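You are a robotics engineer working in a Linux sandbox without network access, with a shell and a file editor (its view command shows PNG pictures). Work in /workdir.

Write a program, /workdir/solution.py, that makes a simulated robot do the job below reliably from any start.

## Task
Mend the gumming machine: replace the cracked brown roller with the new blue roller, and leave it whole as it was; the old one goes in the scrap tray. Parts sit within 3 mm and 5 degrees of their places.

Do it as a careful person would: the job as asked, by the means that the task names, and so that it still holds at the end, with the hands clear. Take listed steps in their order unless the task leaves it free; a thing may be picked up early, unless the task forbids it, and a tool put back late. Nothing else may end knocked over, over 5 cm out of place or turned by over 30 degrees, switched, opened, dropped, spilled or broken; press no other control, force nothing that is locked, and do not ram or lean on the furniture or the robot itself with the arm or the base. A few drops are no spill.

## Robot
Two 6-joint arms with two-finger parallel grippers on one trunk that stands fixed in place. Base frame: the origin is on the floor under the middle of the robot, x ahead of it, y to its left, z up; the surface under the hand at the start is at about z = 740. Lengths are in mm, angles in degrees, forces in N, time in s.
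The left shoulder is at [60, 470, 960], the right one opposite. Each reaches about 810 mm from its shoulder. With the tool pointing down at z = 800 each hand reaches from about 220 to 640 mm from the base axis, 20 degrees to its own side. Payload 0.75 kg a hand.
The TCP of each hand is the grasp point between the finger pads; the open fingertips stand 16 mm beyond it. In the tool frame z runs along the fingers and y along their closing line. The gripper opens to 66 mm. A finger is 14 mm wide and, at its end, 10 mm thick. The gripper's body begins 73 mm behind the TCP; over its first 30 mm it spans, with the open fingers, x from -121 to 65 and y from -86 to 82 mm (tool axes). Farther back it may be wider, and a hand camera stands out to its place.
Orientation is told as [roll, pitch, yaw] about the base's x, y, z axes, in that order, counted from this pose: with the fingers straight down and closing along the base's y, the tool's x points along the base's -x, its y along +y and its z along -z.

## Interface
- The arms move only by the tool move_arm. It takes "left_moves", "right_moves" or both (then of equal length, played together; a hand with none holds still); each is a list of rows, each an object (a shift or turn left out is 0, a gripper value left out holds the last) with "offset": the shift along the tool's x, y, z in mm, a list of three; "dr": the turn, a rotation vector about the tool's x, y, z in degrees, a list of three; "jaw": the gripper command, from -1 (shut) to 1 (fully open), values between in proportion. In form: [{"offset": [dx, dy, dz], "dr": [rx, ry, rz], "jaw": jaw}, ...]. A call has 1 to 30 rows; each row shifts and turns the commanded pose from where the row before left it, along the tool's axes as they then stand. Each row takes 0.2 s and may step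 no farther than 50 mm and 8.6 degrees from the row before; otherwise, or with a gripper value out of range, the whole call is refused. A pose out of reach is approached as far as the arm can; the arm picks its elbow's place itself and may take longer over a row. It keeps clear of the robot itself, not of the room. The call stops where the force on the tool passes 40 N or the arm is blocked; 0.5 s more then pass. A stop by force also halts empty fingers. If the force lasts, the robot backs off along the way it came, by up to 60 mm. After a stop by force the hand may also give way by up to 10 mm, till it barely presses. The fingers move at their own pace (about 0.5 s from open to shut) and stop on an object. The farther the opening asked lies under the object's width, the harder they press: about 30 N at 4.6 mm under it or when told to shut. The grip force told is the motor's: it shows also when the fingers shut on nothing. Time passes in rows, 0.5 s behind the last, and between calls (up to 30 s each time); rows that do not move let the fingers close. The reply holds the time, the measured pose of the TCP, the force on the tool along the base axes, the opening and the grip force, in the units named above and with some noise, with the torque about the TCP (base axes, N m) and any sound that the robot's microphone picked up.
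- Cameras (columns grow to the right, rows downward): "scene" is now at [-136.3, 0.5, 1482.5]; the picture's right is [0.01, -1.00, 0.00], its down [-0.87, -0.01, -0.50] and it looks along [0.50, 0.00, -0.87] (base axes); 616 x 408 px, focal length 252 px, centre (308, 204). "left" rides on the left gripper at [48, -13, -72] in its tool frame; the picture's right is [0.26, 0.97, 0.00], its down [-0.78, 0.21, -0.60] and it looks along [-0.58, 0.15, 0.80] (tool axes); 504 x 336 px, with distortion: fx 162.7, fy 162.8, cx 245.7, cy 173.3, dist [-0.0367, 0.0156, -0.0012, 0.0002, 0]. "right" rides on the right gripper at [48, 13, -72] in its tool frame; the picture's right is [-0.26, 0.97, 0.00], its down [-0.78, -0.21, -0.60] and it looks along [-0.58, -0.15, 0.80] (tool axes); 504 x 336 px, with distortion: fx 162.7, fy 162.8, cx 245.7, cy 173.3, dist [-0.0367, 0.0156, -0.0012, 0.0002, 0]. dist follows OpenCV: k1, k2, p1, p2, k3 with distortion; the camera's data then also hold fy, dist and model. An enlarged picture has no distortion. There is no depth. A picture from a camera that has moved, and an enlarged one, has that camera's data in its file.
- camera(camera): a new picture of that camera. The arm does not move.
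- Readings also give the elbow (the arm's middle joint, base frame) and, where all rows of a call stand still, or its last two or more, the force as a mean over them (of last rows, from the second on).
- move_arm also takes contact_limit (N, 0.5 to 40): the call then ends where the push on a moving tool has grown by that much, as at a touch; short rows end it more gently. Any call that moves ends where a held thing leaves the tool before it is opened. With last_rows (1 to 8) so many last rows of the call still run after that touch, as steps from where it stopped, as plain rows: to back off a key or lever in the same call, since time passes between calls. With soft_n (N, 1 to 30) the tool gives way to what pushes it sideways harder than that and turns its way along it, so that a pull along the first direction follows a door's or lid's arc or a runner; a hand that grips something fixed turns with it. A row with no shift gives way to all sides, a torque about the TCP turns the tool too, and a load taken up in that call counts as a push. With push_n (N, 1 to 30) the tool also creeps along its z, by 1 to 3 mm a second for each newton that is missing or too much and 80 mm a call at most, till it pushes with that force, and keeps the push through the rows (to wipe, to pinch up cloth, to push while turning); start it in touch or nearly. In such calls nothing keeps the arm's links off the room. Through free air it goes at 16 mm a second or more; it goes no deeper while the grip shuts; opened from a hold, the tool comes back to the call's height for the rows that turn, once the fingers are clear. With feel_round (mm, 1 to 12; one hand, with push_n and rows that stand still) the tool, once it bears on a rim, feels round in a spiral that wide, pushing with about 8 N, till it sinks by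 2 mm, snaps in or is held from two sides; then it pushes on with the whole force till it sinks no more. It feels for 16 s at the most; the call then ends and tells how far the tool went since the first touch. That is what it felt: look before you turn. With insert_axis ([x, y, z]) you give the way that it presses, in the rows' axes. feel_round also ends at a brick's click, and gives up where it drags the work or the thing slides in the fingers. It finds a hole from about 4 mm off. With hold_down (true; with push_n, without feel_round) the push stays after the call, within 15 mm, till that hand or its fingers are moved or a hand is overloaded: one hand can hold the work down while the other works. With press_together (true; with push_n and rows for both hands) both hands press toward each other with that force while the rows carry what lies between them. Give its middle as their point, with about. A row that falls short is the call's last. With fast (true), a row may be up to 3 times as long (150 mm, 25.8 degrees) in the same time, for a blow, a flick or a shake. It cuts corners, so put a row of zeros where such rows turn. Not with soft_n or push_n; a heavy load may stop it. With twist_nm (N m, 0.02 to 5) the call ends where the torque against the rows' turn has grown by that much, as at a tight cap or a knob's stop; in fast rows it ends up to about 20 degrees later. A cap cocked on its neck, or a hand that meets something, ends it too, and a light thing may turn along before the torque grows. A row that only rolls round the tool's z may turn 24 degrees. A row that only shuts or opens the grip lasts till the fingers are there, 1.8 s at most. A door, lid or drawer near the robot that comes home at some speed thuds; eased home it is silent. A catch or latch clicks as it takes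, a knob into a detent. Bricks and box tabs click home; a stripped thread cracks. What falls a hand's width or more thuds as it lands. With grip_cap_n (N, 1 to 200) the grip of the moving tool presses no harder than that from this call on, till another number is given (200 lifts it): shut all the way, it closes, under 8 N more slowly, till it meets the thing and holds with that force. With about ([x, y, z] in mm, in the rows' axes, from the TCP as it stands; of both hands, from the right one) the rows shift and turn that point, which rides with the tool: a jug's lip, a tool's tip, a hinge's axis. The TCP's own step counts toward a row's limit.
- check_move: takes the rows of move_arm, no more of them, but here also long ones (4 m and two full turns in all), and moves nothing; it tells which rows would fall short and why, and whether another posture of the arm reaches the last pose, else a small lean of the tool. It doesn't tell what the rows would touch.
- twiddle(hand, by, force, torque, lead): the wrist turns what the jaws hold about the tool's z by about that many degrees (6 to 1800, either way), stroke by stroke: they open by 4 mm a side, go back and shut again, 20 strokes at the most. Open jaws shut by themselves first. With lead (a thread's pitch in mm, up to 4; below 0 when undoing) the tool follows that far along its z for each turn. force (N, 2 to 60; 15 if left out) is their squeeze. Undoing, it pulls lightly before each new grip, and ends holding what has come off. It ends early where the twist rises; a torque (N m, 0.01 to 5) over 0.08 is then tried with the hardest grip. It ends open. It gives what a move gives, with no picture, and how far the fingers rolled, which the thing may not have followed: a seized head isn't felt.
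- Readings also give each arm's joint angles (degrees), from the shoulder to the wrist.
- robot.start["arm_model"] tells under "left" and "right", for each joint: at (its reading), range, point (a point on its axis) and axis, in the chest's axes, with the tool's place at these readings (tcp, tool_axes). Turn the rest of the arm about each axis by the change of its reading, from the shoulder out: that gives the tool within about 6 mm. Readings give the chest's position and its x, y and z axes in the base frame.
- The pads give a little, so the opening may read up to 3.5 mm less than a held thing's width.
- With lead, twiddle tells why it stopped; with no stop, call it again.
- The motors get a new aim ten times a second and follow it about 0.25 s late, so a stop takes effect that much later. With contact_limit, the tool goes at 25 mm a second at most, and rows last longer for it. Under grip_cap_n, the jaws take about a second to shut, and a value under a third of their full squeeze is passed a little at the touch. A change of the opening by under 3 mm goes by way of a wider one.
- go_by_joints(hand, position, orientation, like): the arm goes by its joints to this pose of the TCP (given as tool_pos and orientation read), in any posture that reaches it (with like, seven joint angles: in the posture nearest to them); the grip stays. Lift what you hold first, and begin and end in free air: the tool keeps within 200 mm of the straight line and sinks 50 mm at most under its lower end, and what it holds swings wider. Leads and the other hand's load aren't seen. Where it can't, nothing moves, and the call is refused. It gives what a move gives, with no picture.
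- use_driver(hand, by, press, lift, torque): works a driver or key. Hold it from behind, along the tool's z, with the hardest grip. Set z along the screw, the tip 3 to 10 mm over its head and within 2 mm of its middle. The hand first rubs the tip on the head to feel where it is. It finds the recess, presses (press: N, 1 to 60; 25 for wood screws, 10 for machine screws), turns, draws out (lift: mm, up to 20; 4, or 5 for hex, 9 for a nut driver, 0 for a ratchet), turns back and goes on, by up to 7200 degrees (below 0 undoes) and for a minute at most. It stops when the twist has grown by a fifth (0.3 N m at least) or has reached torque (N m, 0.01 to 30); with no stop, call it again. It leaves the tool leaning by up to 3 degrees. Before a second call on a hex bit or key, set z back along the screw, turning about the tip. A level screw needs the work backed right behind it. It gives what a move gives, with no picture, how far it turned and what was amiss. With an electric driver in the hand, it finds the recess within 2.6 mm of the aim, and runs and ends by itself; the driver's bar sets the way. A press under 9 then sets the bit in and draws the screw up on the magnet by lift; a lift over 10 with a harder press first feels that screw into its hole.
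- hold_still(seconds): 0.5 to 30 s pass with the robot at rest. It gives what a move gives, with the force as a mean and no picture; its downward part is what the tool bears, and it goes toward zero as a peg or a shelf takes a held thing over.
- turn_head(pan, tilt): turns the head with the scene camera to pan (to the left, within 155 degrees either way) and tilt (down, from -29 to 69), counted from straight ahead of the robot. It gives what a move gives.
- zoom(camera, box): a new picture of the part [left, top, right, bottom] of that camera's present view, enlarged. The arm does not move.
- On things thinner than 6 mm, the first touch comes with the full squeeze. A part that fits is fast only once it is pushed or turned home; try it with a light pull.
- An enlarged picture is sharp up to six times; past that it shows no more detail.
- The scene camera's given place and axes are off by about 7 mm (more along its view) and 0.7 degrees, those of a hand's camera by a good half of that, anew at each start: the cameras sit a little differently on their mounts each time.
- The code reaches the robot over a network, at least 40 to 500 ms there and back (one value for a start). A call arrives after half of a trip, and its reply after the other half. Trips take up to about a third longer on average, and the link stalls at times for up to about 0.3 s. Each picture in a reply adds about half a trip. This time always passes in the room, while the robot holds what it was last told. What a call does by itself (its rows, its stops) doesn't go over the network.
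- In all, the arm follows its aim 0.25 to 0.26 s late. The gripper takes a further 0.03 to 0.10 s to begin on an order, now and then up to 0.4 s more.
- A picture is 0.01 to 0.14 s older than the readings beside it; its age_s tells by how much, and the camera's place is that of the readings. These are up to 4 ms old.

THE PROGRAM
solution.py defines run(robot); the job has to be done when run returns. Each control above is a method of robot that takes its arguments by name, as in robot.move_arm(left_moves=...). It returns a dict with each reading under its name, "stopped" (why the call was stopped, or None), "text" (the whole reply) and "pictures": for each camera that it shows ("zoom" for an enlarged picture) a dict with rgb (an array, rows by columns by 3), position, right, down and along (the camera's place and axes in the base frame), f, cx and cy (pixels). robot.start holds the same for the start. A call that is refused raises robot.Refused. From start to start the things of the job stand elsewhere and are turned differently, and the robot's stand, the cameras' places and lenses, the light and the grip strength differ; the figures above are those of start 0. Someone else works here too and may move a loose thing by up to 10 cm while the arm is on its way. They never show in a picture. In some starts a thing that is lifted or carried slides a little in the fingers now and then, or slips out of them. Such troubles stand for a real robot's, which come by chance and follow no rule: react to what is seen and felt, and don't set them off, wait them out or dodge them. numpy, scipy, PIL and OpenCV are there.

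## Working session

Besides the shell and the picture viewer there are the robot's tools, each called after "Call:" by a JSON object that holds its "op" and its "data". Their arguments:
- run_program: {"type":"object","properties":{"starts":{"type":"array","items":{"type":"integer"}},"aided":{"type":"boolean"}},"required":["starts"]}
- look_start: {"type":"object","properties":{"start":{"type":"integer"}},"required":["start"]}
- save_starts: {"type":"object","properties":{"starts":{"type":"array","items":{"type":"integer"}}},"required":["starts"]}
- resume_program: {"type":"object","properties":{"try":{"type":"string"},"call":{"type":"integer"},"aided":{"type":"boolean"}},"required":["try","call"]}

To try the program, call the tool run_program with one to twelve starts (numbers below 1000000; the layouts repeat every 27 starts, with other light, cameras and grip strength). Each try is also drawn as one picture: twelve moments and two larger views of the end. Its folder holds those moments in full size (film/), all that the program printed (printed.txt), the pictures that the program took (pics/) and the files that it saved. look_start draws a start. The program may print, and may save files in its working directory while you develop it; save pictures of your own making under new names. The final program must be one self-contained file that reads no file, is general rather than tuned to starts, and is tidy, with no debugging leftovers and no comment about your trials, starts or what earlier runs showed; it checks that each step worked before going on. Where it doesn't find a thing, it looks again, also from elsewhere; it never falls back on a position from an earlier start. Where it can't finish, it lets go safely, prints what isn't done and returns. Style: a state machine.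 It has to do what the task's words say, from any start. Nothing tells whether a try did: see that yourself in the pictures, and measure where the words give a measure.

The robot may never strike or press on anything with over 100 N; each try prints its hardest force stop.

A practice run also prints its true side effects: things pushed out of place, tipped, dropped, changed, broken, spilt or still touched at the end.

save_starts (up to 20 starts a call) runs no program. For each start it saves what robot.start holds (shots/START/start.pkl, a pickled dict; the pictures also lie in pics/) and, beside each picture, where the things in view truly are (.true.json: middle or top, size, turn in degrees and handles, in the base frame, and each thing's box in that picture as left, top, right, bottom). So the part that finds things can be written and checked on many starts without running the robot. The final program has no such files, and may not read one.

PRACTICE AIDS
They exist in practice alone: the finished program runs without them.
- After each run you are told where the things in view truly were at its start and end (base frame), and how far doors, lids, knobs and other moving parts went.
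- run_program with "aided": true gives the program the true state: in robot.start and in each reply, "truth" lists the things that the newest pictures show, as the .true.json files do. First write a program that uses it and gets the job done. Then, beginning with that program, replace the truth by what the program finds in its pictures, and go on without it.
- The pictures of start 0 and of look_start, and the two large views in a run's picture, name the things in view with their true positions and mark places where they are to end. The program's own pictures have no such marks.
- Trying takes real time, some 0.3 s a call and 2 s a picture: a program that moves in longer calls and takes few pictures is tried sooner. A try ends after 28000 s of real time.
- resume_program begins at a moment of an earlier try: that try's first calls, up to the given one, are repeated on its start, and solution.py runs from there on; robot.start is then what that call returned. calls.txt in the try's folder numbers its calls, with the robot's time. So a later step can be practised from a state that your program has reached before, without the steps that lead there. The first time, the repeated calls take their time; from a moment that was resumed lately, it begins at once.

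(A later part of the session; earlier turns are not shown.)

```bash
cd /workdir/dev; cat p1_geometry.py p3_models.py p5_arm.py p6_hand.py
```

```text
import itertools
from collections import defaultdict, namedtuple

import cv2
import numpy as np
from scipy import linalg, ndimage
from scipy.spatial.transform import Rotation

X, Y, Z = np.eye(3)


# ---------------------------------------------------------------- poses (4 x 4 matrices, mm and degrees)

def unit(v):
    v = np.asarray(v, float)
    return v / np.maximum(np.linalg.norm(v, axis=-1, keepdims=True), 1e-12)


def turn(rotvec):
    return cv2.Rodrigues(np.radians(np.asarray(rotvec, float)))[0]


def rotvec(R):
    return Rotation.from_matrix(R[:3, :3]).as_rotvec(degrees=True)


def pose(p=(0, 0, 0), R=np.eye(3)):
    T = np.eye(4)
    T[:3, :3], T[:3, 3] = R, p
    return T


def step(x):
    """The pose for three shifts and a rotation vector."""
    return pose(x[:3], turn(x[3:6]))


def unstep(T):
    return np.r_[T[:3, 3], rotvec(T)]


def inv(T):
    return pose(-T[:3, :3].T @ T[:3, 3], T[:3, :3].T)


def apply(T, points):
    return np.asarray(points, float) @ T[:3, :3].T + T[:3, 3]


def shifted(T, shift):
    T = T.copy()
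    T[..., :3, 3] += shift
    return T


def gap(A, B):
    """The shift and the turn from one pose to another, in the base's axes."""
    return np.r_[B[:3, 3] - A[:3, 3], rotvec(B[:3, :3] @ A[:3, :3].T)]


def bridged(A, gap_):
    return pose(A[:3, 3] + gap_[:3], turn(gap_[3:6]) @ A[:3, :3])


def flat(x, y, z, yaw):
    return pose((x, y, z), turn(Z * yaw))


def yaw_of(T):
    """The heading of a thing whose length lies along its y."""
    return float(np.degrees(np.arctan2(-T[0, 1], T[1, 1])))


def wrap(angle, period=360):
    return (angle + period / 2) % period - period / 2


# ---------------------------------------------------------------- the things of the job (each with its length along y)

BOTH = (1, -1)
POST_TOP = 130.0
NOTCHES = (-75, 0, 75)


def machine():
    pan = [box('metal', -47, 47, -94, 94, 6, 8), *(box('metal', side * 45, side * 47, -94, 94, 6, 20) for side in BOTH),
           *(box('metal', -47, 47, end * 92, end * 94, 6, 20) for end in BOTH)]
    for solid in pan:
        solid.edges = []
    solids = [box('green', -55, 55, -139.5, 139.5, 0, 6, 0.8), *pan]
    post = [(11.75, 6), (32, 6), (32, POST_TOP - 4), (28, POST_TOP), (12.75, POST_TOP), (11.75, POST_TOP - 1)]
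    for end in BOTH:
        solids.append(box('green', -8.75, 8.75, end * 97, end * 113, 6, 38))
        for side in BOTH:
            solids.append(prism('green', [(side * x, z) for x, z in post], end * 97, end * 113))
            solids.append(box('green', side * 8.75, side * 11.75, end * 97, end * 113, 6, 104))
    return Shape(solids)


def roller(material, radius):
    solids = [cylinder(material, radius, -89.5, 89.5, 1.5)]
    for end in BOTH:
        solids += [cylinder('chrome', 11.5, end * 89.5, end * 93), cylinder('brass', 8, end * 93, end * 113),
                   cylinder('metal', 5, end * 113, end * 120)]
    return Shape(solids)


def pipe():
    solids = [cylinder('white', 9, -91.5, 91.5)]
    for end in BOTH:
        solids += [box('white', -14, 14, end * 91.5, end * 95.5, -9, 9), box('white', -11, 11, end * 97, end * 113, -9, 9)]
    return Shape(solids)


def cap():
    return Shape([box('red', -19, 19, -12, 12, -4, 12, 2.5), box('red', -11.3, 11.3, -7, 7, -12, -4)], 3)


def roller_rest():
    solids = [box('wood', -115, 115, -85, 85, 0, 8)]
    for side, end in itertools.product(BOTH, BOTH):
        for block in ((4.5, 70.5, 59, 16), (79.5, 115, 115, 91)):
            solids.append(prism('wood', [(side * x, z) for x, z in zip(block, (8, 8, 21, 21))], end * 54, end * 66))
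    return Shape(solids)


def tray():
    floor, walls = box('yellow', -61, 61, -141, 141, 0, 4), []
    for side in BOTH:
        walls += [box('yellow', side * 60, side * 63, -133, 133, 0, 33.5), box('yellow', -53, 53, side * 140, side * 143, 0, 33.5)]
    corners = [loft('yellow', *[np.array([(62, 132, z), (63, 137, z), (57, 143, z), (52, 142, z)]) * (side, end, 1) for z in (0, 33.5)])
               for side, end in itertools.product(BOTH, BOTH)]
    for solid in (floor, *corners):
        solid.edges = []
    for wall in walls:
        wall.edges = [e for e in wall.edges if np.linalg.norm(e[0] - e[1]) > 50 and np.any(np.abs(e[0][:2]) > (62, 142))]
    return Shape([floor, *corners, *walls])


SHAPES = {'machine': machine(), 'tray': tray(), 'rest': roller_rest(), 'brown roller': roller('brown', 18),
          'blue roller': roller('blue', 18), 'steel roller': roller('metal', 15), 'pipe': pipe(),
          'left cap': cap(), 'right cap': cap()}

# A part's kind, its place in the machine, its width between the pads, its middle's height over its foot, its weight.
Part = namedtuple('Part', 'kind seat width foot weight')
PARTS = {'brown roller': Part('roller', pose((0, 0, 46)), 36, 18, 2.5),
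         'blue roller': Part('roller', pose((0, 0, 46)), 36, 18, 2.5),
         'steel roller': Part('roller', pose((0, 0, 79)), 30, 15, 4.5),
         'pipe': Part('pipe', pose((0, 0, 113)), 18, 9, 0.5),
         'left cap': Part('cap', pose((0, 105, 134)), 38, 12, 0.1),
         'right cap': Part('cap', pose((0, -105, 134)), 38, 12, 0.1)}


def width_at(name, grip):
    """How wide a part is between the pads of a tool with this pose on it."""
    return 24 if PARTS[name].kind == 'cap' and abs(grip[0, 1]) < 0.7 else PARTS[name].width


def grid(xs, ys, zs):
    return np.array(list(itertools.product(xs, ys, zs)), float)


def marks(name):
    """What tells a thing from afar: materials, each with its weight, points that show it and points beside that don't."""
    if name == 'machine':
        return [('red', 0.5, grid([0], (-105, 105), [140]), grid((-50, 50), (-140, -70, 70, 140), [140])),
                ('green', 0.5, np.vstack([grid([-32], (-105, 105), (30, 70, 110)), grid([-45], (-127, 127), [6])]),
                 np.vstack([grid([-75], (-120, 0, 120), [0]), grid([-40], (-160, 160), [0])]))]
    if name in ('tray', 'rest'):
        material, x, y, z = ('yellow', 65, 145, 20) if name == 'tray' else ('wood', 115, 85, 8)
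        xs, ys = np.linspace(15 - x, x - 15, 4), np.linspace(15 - y, y - 15, 4)
        return [(material, 1, grid(xs, ys, [z]), np.vstack([grid((-x - 22, x + 22), ys, [z]), grid(xs, (-y - 22, y + 22), [z])]))]
    if PARTS[name].kind == 'cap':
        return [('red', 1, grid((-8, 8), (-3, 3), [4]), np.vstack([grid((-34, 34), [0], [4]), grid((-14, 14), (-28, 28), [4])]))]
    ys, beside = np.linspace(-78, 78, 7), PARTS[name].width * 0.6 + 10
    material = SHAPES[name].solids[0].material.replace('metal', 'white')
    body = (material, 0.7, grid([0], ys, [0]), np.vstack([grid((-beside, beside), ys, [0]), grid((-3, 3), (-132, 132), [0])]))
    bushes = ('brass', 0.3, grid([0], (-103, 103), [0]), grid((-22, 22), (-103, 103), [0]))
    return [body] if name == 'pipe' else [body, bushes]


def finger_tip(side):
    """The last 30 mm of a finger as the hand's camera sees it; its pad lies at y = 0."""
    tip = loft('black', [(8, 0, 15.7), (-1.9, 0, 15.7), (-1.9, side * 1.5, 15.7), (8, side * 1.5, 15.7)],
               [(14, side * 3, -14), (-12.5, side * 3, -14), (-12.5, side * 15, -14), (14, side * 15, -14)])
    tip.edges = [(*edge[:5], False) for edge in tip.edges if max(edge[0][2], edge[1][2]) > 0]
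    return Shape([tip], 1.0)


def finger(side):
    return Shape([finger_tip(side).solids[0],
                  loft('black', [(14, side * 3, -14), (-12.5, side * 3, -14), (-12.5, side * 15, -14), (14, side * 15, -14)],
                       [(26, side * 12, -73), (-26, side * 12, -73), (-26, side * 45, -73), (26, side * 45, -73)])])


def gripper_body(sign):
    return Shape([box('black', -28, 28, -86, 86, -102, -73), box('black', -121, -28, -24, 24, -135, -80),
                  box('black', 42, 66, sign * 13 - 11, sign * 13 + 11, -90, -68), box('black', -32, 32, -32, 32, -230, -102)])


FINGERS = {side: finger(side) for side in BOTH}
BODIES = {'left': gripper_body(-1), 'right': gripper_body(1)}


# ---------------------------------------------------------------- arms

UPPER_ARM, FOREARM, HAND = np.array([59.55, 0, 300]), 300.0, 199.7
POINTING_DOWN = np.diag([-1.0, 1, -1])
STICTION = np.array([0.33, 0.68, 0.52, 0.14, 0.2, 0.33])    # half the band in which each joint stays put
SAG = np.array([0, 0.35, 0.15, 0, 0, 0])                    # where the middle of that band lies
JOLT = np.array([0.1, 0.11, 0.13, 0.16, 0.18, 0.16])        # how far off a joint comes to rest when it has moved
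STIFFNESS = np.array([67, 195, 225, 50, 75, 10])            # N m per radian
LEVER = np.array([1, 1, 1, 0.8, 1.2, 1.6])                  # what a degree about each of the tool's axes counts, in mm


class Setback(Exception):
    """A step didn't work."""


class Kinematics:
    def __init__(self, side):
        self.sign = 1 if side == 'right' else -1
        self.shoulder = np.array([60.0, -470 * self.sign, 960])

    def forward(self, q):
        s = self.sign
        upper = turn(Z * s * q[0]) @ turn(Y * q[1])
        fore = upper @ turn(Y * q[2])
        R = fore @ turn(Z * s * q[3]) @ turn(Y * q[4]) @ turn(Z * s * q[5])
        return pose(self.shoulder + upper @ UPPER_ARM + FOREARM * fore[:, 2] + HAND * R[:, 2], R)

    def wrist(self, T):
        """From the shoulder to the wrist."""
        return T[..., :3, 3] - HAND * T[..., :3, 2] - self.shoulder

    def joints(self, T):
        """The joint angles for a pose, or for each of many."""
        (x, y, z), upper = np.moveaxis(self.wrist(T), -1, 0), np.linalg.norm(UPPER_ARM)
        bend = np.arccos(np.clip((x * x + y * y + z * z - upper ** 2 - FOREARM ** 2) / (2 * upper * FOREARM), -1, 1))
        lift = np.arctan2(np.hypot(x, y), z) - np.arctan2(FOREARM * np.sin(bend), upper + FOREARM * np.cos(bend))
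        waist, crank = np.arctan2(y, x), np.arctan2(UPPER_ARM[0], UPPER_ARM[2])
        cw, sw, cf, sf = np.cos(waist), np.sin(waist), np.cos(lift + bend), np.sin(lift + bend)
        fore = np.array([[cw * cf, sw * cf, -sf], [-sw, cw, 0 * cw], [cw * sf, sw * sf, cf]])
        M = np.einsum('ij...,...jk->ik...', fore, T[..., :3, :3])
        roll, pitch, spin = np.arctan2(M[1, 2], M[0, 2]), np.arccos(np.clip(M[2, 2], -1, 1)), np.arctan2(M[2, 1], -M[2, 0])
        return np.degrees(np.stack([self.sign * waist, lift - crank, bend + crank, self.sign * roll, pitch, self.sign * spin], -1))

    def within_reach(self, T, reach=600.0):
        w = self.wrist(T)
        return shifted(T, -unit(w) * max(0.0, np.linalg.norm(w) - reach))

    def give(self, q):
        """How many degrees each joint yields to a newton along the vertical."""
        levers = np.array([self.forward(q + d)[2, 3] - self.forward(q)[2, 3] for d in np.eye(6) * 0.1]) / np.radians(0.1)
        return np.degrees(levers / 1000 / STIFFNESS)


def rows_for(A, B, shift, angle):
    change = unstep(inv(A) @ B)
    return int(np.ceil(max(np.linalg.norm(change[:3]) / shift, np.linalg.norm(change[3:]) / angle, 0.01)))


def between(A, B, share):
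    return pose(A[:3, 3] + share * (B[:3, 3] - A[:3, 3]), A[:3, :3] @ turn(share * rotvec(inv(A) @ B)))


class Drive(Kinematics):
    """Moves one arm to poses as its motors read them, making up for the friction of its joints and for its load."""

    def __init__(self, robot, side):
        super().__init__(side)
        self.robot, self.side, self.heard = robot, side, []
        self.take(robot.start)
        self.aim, self.heading, self.sag, self.band = self.read, np.zeros(6), SAG.copy(), STICTION.copy()
        self.lift = 0.0

    def take(self, reply):
        side = self.side
        self.read = pose(reply[side + '_tool_pos'],
                         Rotation.from_euler('xyz', reply[side + '_orientation'], degrees=True).as_matrix() @ POINTING_DOWN)
        self.force, self.opening = np.array(reply[side + '_ft_force']), reply[side + '_opening']
        if reply.get('heard'):
            self.heard.append(str(reply['heard']))

    def has_heard(self, sound):
        return any(sound in heard for heard in self.heard)

    def send(self, aims, opening=None):
        """Plays aims, one to a row where the step allows it."""
        steps, last = [], self.aim
        for aim in aims:
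            count = rows_for(last, aim, 48, 8.3)
            steps += [between(last, aim, (i + 1) / count) for i in range(count)]
            last = aim
        for first in range(0, len(steps), 30):
            rows = []
            for aim in steps[first:first + 30]:
                change = unstep(inv(self.aim) @ aim)
                rows.append({'offset': change[:3].tolist(), 'dr': change[3:].tolist()})
                if opening is not None:
                    rows[-1]['jaw'] = float(np.clip(opening / 33 - 1, -1, 1))
                self.aim = aim
            reply = self.robot.move_arm(**{self.side + '_moves': rows})
            self.take(reply)
            if reply['stopped']:
                self.aim, self.heading = self.read, np.zeros(6)
                raise Setback(reply['stopped'])

    def offset(self, q):
        """How far beyond these joint angles the motors must aim to get there."""
        return self.heading * self.band - self.sag + (self.lift * self.give(q) if self.lift else 0)

    def aim_for(self, q):
        return self.within_reach(self.forward(q + self.offset(q)), 603.5)

    def learn(self, moved, gain):
        """Takes up what the joints that were driven have fallen short by."""
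        q = self.joints(self.read)
        miss = np.clip((q + self.offset(q) - self.joints(self.aim)) * moved, -1, 1)
        self.sag = self.sag + gain * miss
        self.band = np.clip(self.band - 0.12 * miss * self.heading, 0.5 * STICTION, 1.7 * STICTION)

    def run(self, path, pace=35.0, opening=None):
        """Goes through free air along straight lines through the poses, by so many mm a row."""
        q, last, aims = self.joints(self.read), self.read, []
        for goal in path:
            count = rows_for(last, goal, pace, pace / 5.5)
            for i in range(count):
                ahead = self.joints(self.within_reach(between(last, goal, (i + 1) / count)))
                moves = np.abs(ahead - q) > JOLT
                self.heading, q = np.where(moves, np.sign(ahead - q), self.heading), np.where(moves, ahead, q)
                aims.append(self.aim_for(q))
            last = goal
        self.send(aims, opening)
        self.learn(np.abs(self.heading) == 1, 0.5)

    def miss(self, goal):
        return unstep(inv(self.read) @ goal) * LEVER

    def nudge(self, goal, share=0.7, gain=0.2):
        """One small move toward a pose close by, with those joints alone that are worth moving."""
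        q, miss = self.joints(self.read), self.miss(goal)
        slope = np.array([unstep(inv(self.read) @ self.forward(q + d)) for d in np.eye(6) * 0.1]).T * 10 * LEVER[:, None]
        noise = np.sum(slope ** 2, 0) * JOLT ** 2
        best, change = np.inf, np.zeros(6)
        for moved in itertools.product((0, 1), repeat=6):
            if any(moved):
                tried = np.linalg.lstsq(slope * moved, miss, rcond=None)[0]
                cost = np.sum((miss - slope @ tried) ** 2) + noise @ moved
                if cost < best:
                    best, change = cost, tried * moved
        self.heading = np.where(change != 0, np.sign(change), 0.5 * np.sign(self.heading))
        self.send([self.aim_for(q + share * change)] * 2)
        self.learn(change != 0, gain)

    def settle(self, goal, within=1.2, tries=4):
        """Closes in on a pose."""
        for _ in range(tries):
            if np.linalg.norm(self.miss(goal)) < within:
                break
            self.nudge(goal)

    def relax(self, opening=None):
        """Lets the motors aim where the arm is, so that it presses on nothing."""
        self.heading = np.zeros(6)
        self.send([self.aim_for(self.joints(self.read))] * 2, opening)


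class Hand(Drive):
    """An arm with what its camera has shown of where the fingers truly are."""

    # Spreads of the joints' zero errors, of the tool's shift and turn on the wrist and of the shoulder's place,
    FAULTS = np.array([2, 2.5, 3.5, 5, 3.5, 3.5, 2, 2, 2.5, 0.6, 0.6, 0.6, 7, 7, 3])
    LOCAL = np.diag([1.2, 1.2, 1.2, 0.3, 0.3, 0.3]) ** 2      # and of what these leave unexplained.

    def __init__(self, robot, side):
        super().__init__(robot, side)
        self.lens = View(robot.start['pictures'][side], side, 1)
        self.mount = self.told_mount = inv(self.read) @ self.lens.told
        self.held, self.grip, self.loads, self.calibrated = None, None, 0, False
        self.faults, self.sightings = np.zeros(len(self.FAULTS)), []
        typical = pose((430, -self.sign * 150, 900), POINTING_DOWN)
        self.note(typical, typical, np.diag([10, 10, 10, 30, 30, 30]) ** 2.0)

    def load(self, name, grip):
        """Takes up that the hand holds a part, with this pose in the tool's frame, or nothing."""
        self.held, self.grip, self.loads = name, grip, self.loads + 1
        self.lift = self.weight()

    def weight(self):
        return PARTS[self.held].weight if self.held else 0.0

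    def holds(self, name, grip):
        """Whether the shut fingers stand as far apart as a part is wide at a grip."""
        return abs(self.opening + 1 - width_at(name, grip)) < 4.5

    def let_go(self, opening):
        self.lift = 0.0
        self.relax()
        self.send([self.aim], opening)
        self.load(None, None)

    def pictured(self, picture):
        """A picture's camera data tell how the motors read when it was taken."""
        self.read = View(picture, self.side, 1).told @ inv(self.told_mount)

    def modelled(self, q, faults):
        x = faults * self.FAULTS
        return shifted(self.forward(q + x[:6]) @ step(x[6:12]), x[12:])

    def slopes(self, q):
        base = self.modelled(q, self.faults)
        return np.array([gap(base, self.modelled(q, self.faults + d)) for d in np.eye(len(self.faults)) * 0.01]).T * 100

    def likeness(self, q, load):
        """How far the unexplained error at these joint angles goes with that at each sighting."""
        apart = np.sum((np.array([s[0] for s in self.sightings]) - q) ** 2, 1)
        same = np.array([s[1] == load for s in self.sightings])
        return np.exp(-apart / 1250) * (0.8 + 0.2 * same) + 0.15 * np.exp(-apart / 18) * same

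    def note(self, read, true, scatter):
        """Takes up that the tool was seen at the true pose while the motors read the other."""
        self.sightings = self.sightings[:1] + self.sightings[1:][-29:]
        self.sightings.append((self.joints(read), self.loads, true, scatter + np.diag([0.25] * 3 + [0.07] * 3) ** 2))
        rest = np.kron([self.likeness(*s[:2]) for s in self.sightings], self.LOCAL)
        rest += linalg.block_diag(*[s[3] for s in self.sightings])
        for _ in range(3 if len(self.sightings) < 5 else 1):
            self.table = np.vstack([self.slopes(s[0]) for s in self.sightings])
            misses = np.concatenate([gap(self.modelled(s[0], self.faults), s[2]) for s in self.sightings])
            self.inverse = np.linalg.inv(self.table @ self.table.T + rest)
            self.weights = self.inverse @ (misses + self.table @ self.faults)
            self.faults = self.table.T @ self.weights

    def truly(self, q):
        local = self.LOCAL @ (self.likeness(q, self.loads) @ self.weights.reshape(-1, 6))
        return bridged(self.modelled(q, self.faults), local)

    @property
    def tool(self):
        return self.truly(self.joints(self.read))

    def doubt(self):
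        """The scatter of the tool's true pose."""
        q = self.joints(self.read)
        slopes = self.slopes(q)
        link = slopes @ self.table.T + np.kron(self.likeness(q, self.loads), self.LOCAL)
        return slopes @ slopes.T + 1.15 * self.LOCAL - link @ self.inverse @ link.T

    def joints_for(self, true):
        """The readings at which the tool truly has a pose, or comes nearest to it."""
        x = self.faults * self.FAULTS
        goal = true
        for _ in range(3):
            bare = shifted(goal, -x[12:]) @ inv(step(x[6:12]))
            q = self.joints(self.within_reach(bare, 604)) - x[:6]
            goal = bridged(true, gap(self.truly(q), self.modelled(q, self.faults)))
        return q

    def as_read(self, true):
        return self.forward(self.joints_for(true))

    def strain(self, tools):
        """For each true pose: how near it takes the joints to their limits (inf beyond them)."""
        x = self.faults * self.FAULTS
        bare = shifted(tools, -x[12:]) @ inv(step(x[6:12]))
        _, shoulder, elbow, roll, pitch, spin = np.moveaxis(self.joints(bare) - x[:6], -1, 0)
        beyond = (np.linalg.norm(self.wrist(bare), axis=-1) > 601) | (elbow < 30) | (elbow > 160) | (shoulder > 67.5)
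        beyond |= (pitch < 20) | (pitch > 120) | (np.abs(roll) > 100) | (np.abs(spin) > 165)
        return np.where(beyond, np.inf, 3 * ramp(elbow, 58, 30) ** 2 + 2 * ramp(pitch, 40, 20) + ramp(np.abs(spin), 120, 165))

    def go(self, *path, pace=35.0, opening=None):
        """Moves the true tool along straight lines through the poses."""
        reads, last = [], self.tool
        for goal in path:
            count = rows_for(last, goal, 70, 25)
            reads += [self.as_read(between(last, goal, (i + 1) / count)) for i in range(count)]
            last = goal
        self.run(reads, pace, opening)

    def go_exactly(self, goal, within=1.2, tries=4):
        if np.linalg.norm(self.miss(self.as_read(goal))) > 4:
            self.go(goal, pace=12)
        self.settle(self.as_read(goal), within, tries)

    def swing(self, start, goal):
        """The poses from one pose to another, turning about the vertical the way round that the wrist allows."""
        change, M = self.joints(goal) - self.joints(start), goal[:3, :3] @ start[:3, :3].T
        near = self.sign * (change[0] - change[5])
        yaw = near + wrap(np.degrees(np.arctan2(M[1, 0] - M[0, 1], M[0, 0] + M[1, 1])) - near)
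        unturned = pose(goal[:3, 3], turn(Z * -yaw) @ goal[:3, :3])
        shares = np.linspace(0, 1, 2 + int(abs(yaw) // 20))[1:]
        return [bridged(between(start, unturned, share), np.r_[0, 0, 0, Z * yaw * share]) for share in shares]

    def creep(self, goal, most, stride=6.0, until=None):
        """Goes straight up or down to a pose in strides. Against what resists it leans along the vertical alone,
        by `most` newtons at the most. Tells whether it got there, or heard the sound `until`."""
        way, push = np.sign(goal[2, 3] - self.tool[2, 3]), 0.0
        try:
            for _ in range(80):
                left = (goal[2, 3] - self.tool[2, 3]) * way
                if left < 1 or until and self.has_heard(until):
                    return True
                if push > most:
                    break
                ahead = shifted(goal, -Z * way * max(left - stride, 0))
                self.lift = self.weight() + way * push
                self.nudge(self.as_read(ahead), 0.9, 0)
                short = (ahead[2, 3] - self.tool[2, 3]) * way
                push = push * (0.6 if short < 0.4 * stride else 1) + np.clip(0.4 * (short - 0.1 * stride), -3, 2.5)
            return False
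        finally:
            self.lift = self.weight()

    def draw_up(self, goal):
        """Lifts straight up. If the load jams, the arm eases off and begins anew. Tells whether it got there."""
        for most in (8, 10, 12, 16):
            if self.creep(goal, most):
                return True
            self.relax()
        return False
```

```bash
cd /workdir/dev; cat p7_world.py
```

```text
# ---------------------------------------------------------------- what is where

BENCH = 740.0
CELL = 2.0
CELLS = grid(np.arange(140, 800, CELL), np.arange(-660, 620, CELL), [BENCH]).reshape(330, 640, 3)
WORK_AREA = grid((220, 740), (-560, 520), [BENCH])
FINGER_VIEW = np.array([(-120, 0, 0), (40, 0, 20), (0, 50, 0), (0, -50, 0)])

# How far a thing may be from where it is thought to be, along and about its own axes.
GUESS_SPREADS = {'furniture': (6, 6, 0, 0, 0, 4), 'roller': (7, 11, 5, 5, 0, 5), 'pipe': (6, 11, 4, 5, 10, 5), 'cap': (4, 4, 0, 0, 0, 15)}
LOOSE_SPREADS = {'furniture': (3, 3, 0, 0, 0, 1.5), 'roller': (3, 3, 3, 3, 0, 2), 'pipe': (3, 3, 1, 0.5, 0, 2), 'cap': (3, 3, 0.5, 0, 0, 6)}
HELD_SPREADS = {'roller': (0.3, 2, 1.5, 2.5, 0, 0.3), 'pipe': (0.3, 2, 1.5, 2.5, 1, 0.3), 'cap': (0.4, 1.5, 1.5, 3, 0.7, 0.7)}
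SEATED_SPREADS = {'roller': (0, 0, 3, 1, 0, 0), 'pipe': (0, 0.5, 3, 1, 0, 0), 'cap': (0.5, 1.5, 2.5, 2, 2, 2)}
STAYING_SPREADS = (2, 2, 0, 0, 0, 1.5)
TUMBLED_SPREADS = (3, 3, 3, 3, 8, 3)


def kind_of(name):
    return PARTS[name].kind if name in PARTS else 'furniture'


def cell_of(points):
    index = np.rint((points[..., :2] - CELLS[0, 0, :2]) / CELL).astype(int)
    return np.clip(index[..., 0], 0, CELLS.shape[0] - 1), np.clip(index[..., 1], 0, CELLS.shape[1] - 1)


def disc(radius):
    return cv2.getStructuringElement(cv2.MORPH_ELLIPSE, (2 * int(round(radius / CELL)) + 1,) * 2)


def along_sight(eye, point, height):
    """Where a camera's line of sight to a point has a height."""
    return eye[:3, 3] + (point - eye[:3, 3]) * (np.asarray(height)[..., None] - eye[2, 3]) / (point[..., 2:] - eye[2, 3])


def rod_pose(middle, axis):
    across = unit(np.cross(axis, Z))
    return pose(middle, np.c_[across, unit(axis), np.cross(across, unit(axis))])


def rollings(name, T):
    """A part's pose, turned about its length in those ways that show differently."""
    return [T @ pose(R=turn(Y * roll)) for roll in ((0, -45, 45, 90) if name == 'pipe' else (0,))]


def height_map(things):
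    heights = np.zeros(CELLS.shape[:2], np.float32)
    for name, T in things:
        corners, eye = apply(T, SHAPES[name].corners), T[:3, 3] + Z * 1e6
        area = tuple(slice(a, b + 1) for a, b in zip(cell_of(corners.min(0)), cell_of(corners.max(0))))
        reach = SHAPES[name].hits(apply(inv(T), eye), (CELLS[area].reshape(-1, 3) - eye) @ T[:3, :3])[0]
        heights[area] = np.maximum(heights[area], ((1 - reach) * (eye[2] - BENCH)).reshape(heights[area].shape))
    return heights


class World:
    """Keeps the poses of the things and brings them up to date from pictures."""

    def __init__(self, robot, hands):
        self.robot, self.hands, self.poses = robot, hands, {}
        self.lens, self.scene_error, self.colour = None, np.eye(4), {}
        self.bench = self.clutter = self.fixtures = self.intact = None

    def turn_head(self, pan, tilt):
        self.robot.turn_head(pan=pan, tilt=tilt)
        self.lens = View(self.robot.camera(camera='scene')['pictures']['scene'], 'scene', 1)

    def camera(self, name):
        if name == 'scene':
            return self.lens.told @ self.scene_error
        return self.hands[name].tool @ self.hands[name].mount

    def corners(self, name):
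        return apply(self.poses[name], SHAPES[name].corners)

    def seat(self, name):
        return self.poses['machine'] @ PARTS[name].seat

    def goal(self, name):
        return self.poses['tray'] @ pose(Z * (4 + PARTS[name].foot)) if name == 'brown roller' else self.seat(name)

    def holder(self):
        return next((hand for hand in self.hands.values() if hand.held), None)

    def bodies(self, poses, tools):
        """The shapes and poses of everything known, the grippers included, and the poses of the cameras."""
        shapes, frames = {name: SHAPES[name] for name in poses}, dict(poses, scene=self.camera('scene'))
        for side, tool in tools.items():
            hand = self.hands[side]
            frames[side] = tool @ hand.mount
            for name, shape, shift in ((' +', FINGERS[1], 0.5), (' -', FINGERS[-1], -0.5), (' body', BODIES[side], 0)):
                shapes[side + name], frames[side + name] = shape, tool @ pose(Y * shift * hand.opening)
        return shapes, frames

    def now(self):
        """The tools' poses; what they hold goes with them."""
        tools = {side: hand.tool for side, hand in self.hands.items()}
        for side, hand in self.hands.items():
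            if hand.held:
                self.poses[hand.held] = tools[side] @ hand.grip
        return tools

    def bench_colour(self, camera, picture):
        """The bench's colour in a picture, from the spots where nothing known covers it."""
        view, eye = View(picture, camera, 1), self.camera(camera)
        pixels = np.stack(np.meshgrid(*[np.linspace(4, n - 5, 30) for n in view.size]), -1).reshape(-1, 2)
        rays = np.c_[(pixels - view.centre) / view.f, np.ones(len(pixels))] @ eye[:3, :3].T
        spots = eye[:3, 3] + rays * ((BENCH - eye[2, 3]) / np.minimum(rays[:, 2:], -1e-3))
        colours = sample(picture['rgb'].astype(np.float32), pixels)
        middle = self.poses['machine'][:3, 3] if 'machine' in self.poses else WORK_AREA.mean(0)
        bare = np.all(np.abs(spots - middle - (-15, 50, 0))[:, :2] < (135, 400), 1)
        if self.bench is not None:
            bare &= (self.bench[cell_of(spots)] > 0) & (self.clutter[cell_of(spots)] == 0)
        shapes, frames = self.bodies(self.poses, self.now())
        for name, shape in shapes.items():
            T = inv(frames[name])
            bare &= shape.hits(apply(T, eye[:3, 3]), rays @ T[:3, :3].T)[0] == np.inf
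        known = self.colour.get(camera, self.colour.get('scene'))
        if known is not None:
            red, yellow, light = tones(colours / known)
            bare &= (np.hypot(red, yellow) < 0.3) & (light > -0.7)
        if bare.sum() < 12:
            return np.median(colours, 0) if known is None else known
        colours = colours[bare]
        self.colour[camera] = np.median(colours[colours.mean(1) >= np.percentile(colours.mean(1), 35)], 0)
        return self.colour[camera]

    def snap(self, camera, points, margin=1.25):
        """A picture enlarged on some points."""
        lens = self.lens if camera == 'scene' else self.hands[camera].lens
        pixels = np.clip(lens.pixels(apply(inv(self.camera(camera)), points)), 0, lens.size)
        half = lens.size / 2 * np.clip(np.max(np.ptp(pixels, axis=0) * margin / lens.size), 1 / 6, 0.8)
        middle = np.clip((pixels.min(0) + pixels.max(0)) / 2, half, lens.size - half)
        reply = self.robot.zoom(camera=camera, box=[float(v) for v in (*(middle - half), *(middle + half))])
        picture = reply['pictures']['zoom']
        if camera != 'scene':
            self.hands[camera].pictured(picture)
        return View(picture, camera, self.bench_colour(camera, picture))

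    def hand_view(self, hand):
        return self.snap(hand.side, apply(hand.tool, FINGER_VIEW))

    def load_view(self, hand):
        """The scene camera's view of the machine and of what a hand holds over it."""
        self.now()
        return self.snap('scene', np.vstack([self.corners('machine'), self.corners(hand.held)]), 1.1)

    def fit(self, views, loose, hand=None, fixed=(), rough=True, slack=1.5, seed=0):
        """Fits the poses of loose things (each with its spreads), and the hand's, to the views."""
        tools = self.now()
        root = np.linalg.cholesky(hand.doubt() * slack ** 2 + np.diag([0.6] * 3 + [0.2] * 3) ** 2) if hand else None
        free = {name: np.flatnonzero(spread) for name, spread in loose.items()}
        spread = np.concatenate([np.ones(6 if hand else 0), *[np.take(loose[name], free[name]) for name in loose]])

        def place(x):
            poses, moved = dict(self.poses), dict(tools)
            if hand:
                moved[hand.side], x = bridged(tools[hand.side], root @ x[:6]), x[6:]
                if hand.held:
                    poses[hand.held] = moved[hand.side] @ hand.grip
            for name, index in free.items():
                change = np.zeros(6)
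                change[index], x = x[:len(index)], x[len(index):]
                resting = kind_of(name) == 'cap' and not (hand and hand.held == name)
                poses[name] = bridged(poses[name], change) if resting else poses[name] @ step(change)
            return self.bodies(poses, moved)[1]

        fit = Fit(views, self.bodies(self.poses, tools)[0], [*loose, *fixed], place, spread, rough, seed)
        if hand:
            fit.tool = fit.frames[hand.side + ' body']
            fit.scatter = root @ np.linalg.inv(fit.information)[:6, :6] @ root.T
        return fit

    def find_mount(self, hand):
        """Measures from the fingertips in its picture where a hand's camera sits. Tells whether they showed."""
        view = self.snap(hand.side, apply(hand.tool, grid((-14, 14), (-45, 45), (-10, 20))))
        tips = {str(side): finger_tip(side) for side in BOTH}
        frames = {str(side): pose(Y * side * hand.opening / 2) for side in BOTH}
        fit = Fit([view], tips, list(tips), lambda x: {hand.side: step(x) @ hand.told_mount, **frames}, [4, 4, 4, 0.2, 0.2, 0.2])
        if fit.score > 0.4:
            hand.mount = fit.frames[hand.side]
        return fit.score > 0.4

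    def look(self, hand, loose=(), from_afar=False):
        """Measures where the hand truly is, and where the loose things named lie or how they sit in the hand.
        Returns how well the pictures bear out each thing that should show in them."""
        views = [self.hand_view(hand), self.load_view(hand)] if from_afar else [self.hand_view(hand)]
        spreads = {name: np.array(HELD_SPREADS[kind_of(name)] if name == hand.held else
                                  TUMBLED_SPREADS if self.tumbled(name) else LOOSE_SPREADS[kind_of(name)]) for name in loose}
        fixed = [n for n in self.poses if n not in loose and n != hand.held and (n in ('machine', 'rest') or self.in_machine(n))]
        fits = []
        for seed, slack in enumerate((1, 1.8, 1, 3)):
            fits.append(self.fit(views, {n: s * slack for n, s in spreads.items()}, hand, fixed, True, 1.5 * slack, seed))
            fit = max(fits, key=lambda f: f.score + sum(f.support[n] for n in loose))
            if fit.score > 0.5 and all(fit.support[n] > 0.5 for n in loose):
                break
        support = {n: fit.support[n] for n in fit.fitted if fit.count[n] > 5}
        if fit.score > 0.35:
            hand.note(hand.read, fit.tool, fit.scatter)
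            for name in loose:
                if support.get(name, 0) > 0.3:
                    self.poses[name] = fit.frames[name]
                    if name == hand.held:
                        hand.grip = inv(fit.tool) @ fit.frames[name]
        self.now()
        return support

    def covered(self, view, names):
        """Marks the pixels of a view that show some things."""
        covered = np.zeros(view.size[::-1], np.uint8)
        for name in names:
            for solid in SHAPES[name].solids:
                pixels = view.pixels(apply(inv(self.camera(view.camera)) @ self.poses[name], solid.corners))
                cv2.fillConvexPoly(covered, cv2.convexHull(np.rint(pixels).astype(np.int32)), 1)
        return covered

    def guesses(self, name, view, height, count=4):
        """The likeliest few poses of a thing that lies level with its origin so high over the bench."""
        to_camera = inv(self.camera(view.camera))
        spots, yaws = CELLS[35:290:3, 50:590:3].reshape(-1, 3) + Z * height, np.arange(-90, 90, 7.5)
        spots = spots[view.inside(view.pixels(apply(to_camera, spots)))]
        scores = np.zeros((len(spots), len(yaws)))
        unexplained = 1 - self.covered(view, [other for other in self.poses if other in PARTS and other != name])
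        for material, weight, shown, beside in marks(name):
            chance = cv2.GaussianBlur((likeness(material, view.rgb) * unexplained).astype(np.float32), (0, 0), 1.5)
            for i, yaw in enumerate(yaws):
                offsets = np.vstack([shown, beside]) @ (to_camera[:3, :3] @ turn(Z * yaw)).T
                pixels = view.pixels(apply(to_camera, spots)[:, None] + offsets)
                values = sample(chance, pixels)
                scores[:, i] += weight * (values[:, :len(shown)].mean(1) - values[:, len(shown):].mean(1))
        if self.fixtures is not None and name in PARTS:
            scores[self.fixtures[cell_of(along_sight(self.camera(view.camera), spots, BENCH))] > 0] = 0
        found = []
        while len(found) < count and scores.size and scores.max() > 0.15:
            spot, yaw = np.unravel_index(np.argmax(scores), scores.shape)
            found.append(flat(*spots[spot], yaws[yaw]))
            scores[np.linalg.norm(spots - spots[spot], axis=1) < 45] = 0
        return found

    def find_machine(self):
        """Finds the machine with its parts in it. It stands level on the bench, which shows the scene camera's error."""
        names = ['machine', *(name for name in PARTS if name != 'blue roller')]
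        seats = {name: PARTS[name].seat if name in PARTS else np.eye(4) for name in names}
        for guess in self.guesses('machine', self.snap('scene', WORK_AREA, 1), 0):
            view, eye = self.snap('scene', apply(guess, SHAPES['machine'].corners)), self.camera('scene')
            for seed in range(3):
                fit = Fit([view], {name: SHAPES[name] for name in names}, names,
                          lambda x: dict({name: guess @ step(x) @ seats[name] for name in names}, scene=eye),
                          [12, 8, 12, 0.8, 0.8, 4], True, seed)
                if fit.score > 0.55:
                    seen = fit.frames['machine']
                    level = flat(*along_sight(eye, seen[:3, 3], BENCH), yaw_of(seen))
                    self.scene_error = inv(self.lens.told) @ level @ inv(seen) @ eye
                    self.poses.update({name: level @ seats[name] for name in names})
                    self.intact = view, self.camera('scene')
                    return True
        return False

    def likely(self, name, fit):
        """Whether a fit has found a thing itself: it isn't another part over again, nor a roller without its bushes."""
        twin = any(np.linalg.norm(T[:3, 3] - fit.frames[name][:3, 3]) < 12 for other, T in self.poses.items() if other in PARTS and other != name)
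        return not twin and (fit.count['brass'] < 10 or fit.support['brass'] > 0.1)

    def confirm(self, name, guesses, view, spreads, least=0.5):
        """Fits one thing to a view, starting from each of some guesses. Of the results that the picture bears out,
        it keeps the one that explains the most, and tells how well it is borne out (0 if there is none)."""
        before, fits = self.poses.pop(name, None), []
        for seed, guess in itertools.product(range(2), guesses):
            if not fits or len(guesses) > 1:
                self.poses[name] = guess
                fit = self.fit([view], {name: spreads}, seed=seed)
                fits += [fit] * int(fit.support[name] > least and self.likely(name, fit))
        best = max(fits, key=lambda fit: fit.merit(name), default=None)
        self.poses[name] = best.frames[name] if best else before
        if self.poses[name] is None:
            del self.poses[name]
        return best.support[name] if best else 0

    def stayed(self, name, wide):
        """Whether a loose thing still shows where it was, or else is hidden."""
        fit = self.fit([wide], {name: STAYING_SPREADS}, rough=False)
        return fit.support[name] > 0.25 or fit.count[name] < 0.2 * SHAPES[name].length.sum() / 25

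    def slid(self, name, view):
        """A rod looks much the same when it is shifted along its axis. Tells whether a view shows that it is, and takes that up."""
        shapes, frames = self.bodies(self.poses, self.now())
        fits = [Fit([view], shapes, [name], lambda x: {**frames, name: frames[name] @ pose(x + Y * shift)}, (0.5, 2, 0.5), False)
                for shift in sorted(range(-105, 106, 7), key=abs)]
        best = max(fits, key=lambda fit: fit.merit(name))
        shift = (inv(frames[name]) @ best.frames[name])[1, 3]
        if abs(shift) < 6 or best.merit(name) < 1.15 * abs(fits[0].merit(name)) + 3:
            return False
        self.poses[name] = frames[name] @ pose(Y * shift)
        if self.holder():
            self.holder().grip = self.holder().grip @ pose(Y * shift)
        return True

    def relocate(self, name, wide, handled):
        """Brings a loose thing's pose up to date: it is sought where it was, and then all over a wide view.
        One that was just handled gets a close look in any case."""
        if name in self.poses:
            last = [self.poses[name]]
            if not handled and self.confirm(name, last, wide, STAYING_SPREADS, 0.45):
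                return True
            close = self.snap(wide.camera, self.corners(name), 1.4)
            if any(self.confirm(name, last, close, np.multiply(STAYING_SPREADS, slack)) for slack in (1, 3)):
                return True
            del self.poses[name]
        return self.find(name, wide)

    def stances(self, name, guess, eye):
        """Poses of a part that show about as the guess would: a cap on each of its faces, a rod sloping to or from the eye."""
        line = along_sight(eye, guess[:3, 3], BENCH + np.arange(10, 160, 2.0))
        if kind_of(name) == 'cap':
            over = line[:, 2] - BENCH - height_map(self.poses.items())[cell_of(line)]
            faces = [(12, turn(X * tilt)) for tilt in (0, 58, 90, 180, -90, -58)]
            faces += [(foot, turn(Z * yaw) @ turn(Y * tilt)) for foot, tilt in ((16, 46), (19, 90)) for yaw in range(0, 360, 45)]
            poses = [pose(spot - Z * (gap - foot), guess[:3, :3] @ R) for foot, R in faces
                     for spot, gap in zip(line, over) if -0.5 <= gap - foot < 1.5]
        else:
            away = unit(np.cross(guess[:3, 1], np.cross(line[0] - line[1], guess[:3, 1])))
            poses = [guess, *(rod_pose(line[30], guess[:3, 1] + slope * away) for slope in (-0.8, -0.4, 0, 0.4, 0.8))]
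        poses += [self.seat(name)] * int(np.linalg.norm(line - self.seat(name)[:3, 3], axis=1).min() < 25)
        return [rolled for T in poses for rolled in rollings(name, T)]

    def find(self, name, wide):
        """Looks for a thing all over a wide view, and at the likely places closely."""
        kind, eye = kind_of(name), self.camera(wide.camera)
        for guess in self.guesses(name, wide, {'furniture': 0, 'roller': 22, 'pipe': 9, 'cap': 12}[kind]):
            close = self.snap(wide.camera, apply(guess, SHAPES[name].corners), 1.4)
            support = self.confirm(name, self.stances(name, guess, eye) if name in PARTS else [guess], close, GUESS_SPREADS[kind])
            if support and kind in ('roller', 'pipe') and not self.seated(name):
                for trust, least in ((0, support - 0.12), (0.6, 0.4)):
                    borne = rollings(name, self.borne(name, eye, trust))
                    if self.confirm(name, borne, close, (2, 2, 1, 0.5, 10 * (kind == 'pipe'), 1), least):
                        break
                T = self.poses[name]
                if T[2, 2] > 0.95 and abs(T[2, 1]) < 0.02:
                    self.poses[name] = flat(*T[:3, 3], yaw_of(T))
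            if support:
                return True
        return False

    def end_play(self, name, view):
        """Measures, if its ends show, how far along its axis a seated roller lies from where the intact machine had its own."""
        seat, shifts = self.seat(name), np.arange(-5, 5.1, 0.25)

        def ends(view, eye, shifts):
            down = unit(np.cross(seat[:3, 3] - eye[:3, 3], seat[:3, 1]))
            along = np.outer(BOTH, np.arange(81, 93.6, 0.5)) + np.reshape(shifts, (-1, 1, 1))
            points = seat[:3, 3] + along[..., None, None] * seat[:3, 1] - np.arange(9)[:, None] * down * np.sign(down[2])
            light = sample(np.log(view.rgb.mean(2) + 0.2), view.pixels(apply(inv(eye), points)))
            return unit(np.diff(light, axis=2).reshape(len(along), 2, -1))
        match = np.sum(ends(*self.intact, [0]) * ends(view, self.camera('scene'), shifts), 2).mean(1)
        if match.max() > 0.35:
            self.poses[name] = shifted(self.poses[name], Y * (seat[1, 3] + shifts[np.argmax(match)] - self.poses[name][1, 3]))

    def inspect(self, name, view):
        """Measures whether a part that was just put into the machine is down in its seat. Tells whether it shows at all."""
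        down = self.fit([view], {name: (0.3, 1, 0.5, 0, 0, 0)}, rough=False)
        free = self.fit([view], {name: SEATED_SPREADS[kind_of(name)]})
        if free.frames[name][2, 3] > self.poses[name][2, 3] + 1 and free.support[name] > max(down.support[name] + 0.1, 0.4):
            self.poses[name] = free.frames[name]
        return max(down.support[name], free.support[name]) > 0.3

    def borne(self, name, eye, trust):
        """One picture leaves a rod's ends free along the lines of sight. This gives the pose in which both halves bear
        on what lies under them. A degree off the axis that was seen counts as much as a gap of `trust` mm."""
        heights = height_map(thing for thing in self.poses.items() if thing[0] != name)
        ends = [along_sight(eye, apply(self.poses[name], Y * 112 * end), BENCH + np.arange(6, 210, 1.5)) for end in BOTH]
        first, second = np.reshape(np.broadcast_arrays(ends[0][:, None], ends[1]), (2, -1, 3))
        stretch = np.abs(np.linalg.norm(first - second, axis=1) - 224)
        near = stretch < max(6, stretch.min() + 1)
        middle, axis, stretch = (first + second)[near] / 2, unit(first - second)[near], stretch[near]
        ys, share = np.linspace(-112, 112, 58), np.array([-0.8, -0.45, 0, 0.45, 0.8])
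        radius = np.where(np.abs(ys) < 90, PARTS[name].foot, 8.5)[:, None, None]
        belly = (middle[:, None, None] + axis[:, None, None] * ys[:, None, None] + radius
                 * (unit(np.cross(axis, Z))[:, None, None] * share[:, None] - Z * np.sqrt(1 - share[:, None] ** 2)))
        gaps = (belly[..., 2] - BENCH - heights[cell_of(belly)]).reshape(len(middle), 2, -1).min(2)
        turned = np.degrees(np.linalg.norm(axis - self.poses[name][:3, 1], axis=1))
        best = np.argmin(np.abs(gaps).sum(1) + 0.7 * stretch + 3 * np.abs(axis[:, 2]) + trust * turned)
        return rod_pose(middle[best], axis[best])

    def map_bench(self, wide):
        """Maps the bench's top, and what stands on it that is none of the things known."""
        smooth = cv2.GaussianBlur(wide.rgb, (0, 0), 1.0)
        red, yellow, light = tones(smooth)
        slope = np.linalg.norm(np.gradient(np.log(smooth + 0.03), axis=(0, 1)), axis=0).max(2)
        plain = (np.hypot(red, yellow) < 0.16) & (light > -0.6) & (light < 0.3) & (slope < 0.03)
        pixels = wide.pixels(apply(inv(self.camera('scene')), CELLS))
        plain, covered = [((sample(mask.astype(np.float32), pixels) > 0.5) & wide.inside(pixels)).astype(np.uint8)
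                          for mask in (plain, self.covered(wide, self.poses))]
        labels = ndimage.label(cv2.morphologyEx(plain & ~covered, cv2.MORPH_OPEN, disc(4)))[0]
        by_machine = labels[cell_of(apply(self.poses['machine'], grid((-80, -70, 0, 160), np.arange(-170, 171, 10), [0])))]
        bare = np.isin(labels, by_machine[by_machine > 0]).astype(np.uint8)
        if not bare.any():
            raise Setback("the bench doesn't show")
        bench = cv2.fillConvexPoly(np.zeros_like(bare), cv2.convexHull(cv2.findNonZero(bare)), 1)
        self.bench = bench if self.bench is None else self.bench | bench
        strange = cv2.morphologyEx(1 - (bare | plain & self.bench | cv2.dilate(covered, disc(12))), cv2.MORPH_OPEN, disc(7))
        behind = CELLS[..., 0] > self.poses['machine'][0, 3] + 70
        tall = cv2.morphologyEx((1 - (bare | cv2.dilate(covered, disc(12)))) * behind, cv2.MORPH_OPEN, np.ones((80, 25), np.uint8))
        self.clutter = np.maximum(30.0 * (strange & (cv2.erode(self.bench, disc(8)) | behind)), 270.0 * tall).astype(np.float32)
        if self.fixtures is None:
            self.fixtures = cv2.dilate(cv2.morphologyEx(strange, cv2.MORPH_CLOSE, disc(25)), disc(10))

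    def avoid(self, place):
        """Keeps a place free of parts till the bench is mapped anew."""
        self.clutter[np.linalg.norm(CELLS[..., :2] - place[:2, 3], axis=2) < 25] = 30

    def in_machine(self, name):
        """Whether a part lies in or on the machine, if only with one end."""
        if name not in self.poses:
            return False
        along = np.outer((0, -0.9, -0.5, 0.5, 0.9), Y * SHAPES[name].corners[:, 1].max())
        x, y, z = apply(inv(self.poses['machine']) @ self.poses[name], along).T
        return bool(np.any((np.abs(x) < 45) & (np.abs(y) < 125) & (z > (15, 45, 45, 45, 45))))

    def seated(self, name):
        """Whether a part is in its seat, or nearly."""
        return name in PARTS and name in self.poses and np.linalg.norm(self.poses[name][:3, 3] - self.seat(name)[:3, 3]) < 5

    def tumbled(self, name):
        """Whether a part that isn't round lies on none of its broad faces."""
        up = np.abs(self.poses[name][2, :3])
        return {'pipe': up[2], 'cap': up.max()}.get(kind_of(name), 1) < 0.995

    def loose(self):
        """The things that are neither in their seats nor in a hand."""
        return [name for name in ('tray', 'rest', *PARTS)
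                if not self.seated(name) and all(hand.held != name for hand in self.hands.values())]

    def lies_on(self, T, name):
        """Whether a place is over the tray or the rest."""
        return name in self.poses and bool(np.all(np.abs(apply(inv(self.poses[name]), T[:3, 3])[:2]) < SHAPES[name].corners.max(0)[:2]))

    def covers(self, other, name):
        """Whether one part has to be out of the machine before another can get to its goal."""
        if other not in PARTS or other == name or not self.in_machine(other):
            return False
        if name == 'brown roller':
            return self.in_machine(name) and self.poses[other][2, 3] > self.poses[name][2, 3]
        return other == 'brown roller' or PARTS[other].seat[2, 3] > PARTS[name].seat[2, 3]

    def done(self, name):
        """Whether a part lies where the job wants it."""
        if name not in self.poses or 'tray' not in self.poses or self.holder() and self.holder().held == name:
            return False
        if name == 'brown roller':
            return bool(np.all(np.abs(apply(inv(self.poses['tray']) @ self.poses[name], [Y * 115, Y * -115])) < (62, 142, 32)))
        T = inv(self.seat(name)) @ self.poses[name]
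        straight = np.abs(T[1, 1]) if kind_of(name) == 'roller' else min(abs(T[0, 0]), abs(T[1, 1]), T[2, 2])
        return np.linalg.norm(T[:3, 3]) < 2.6 and straight > np.cos(np.radians(4))

    def next_part(self):
        return next((name for name in PARTS if not self.done(name)), None)
```

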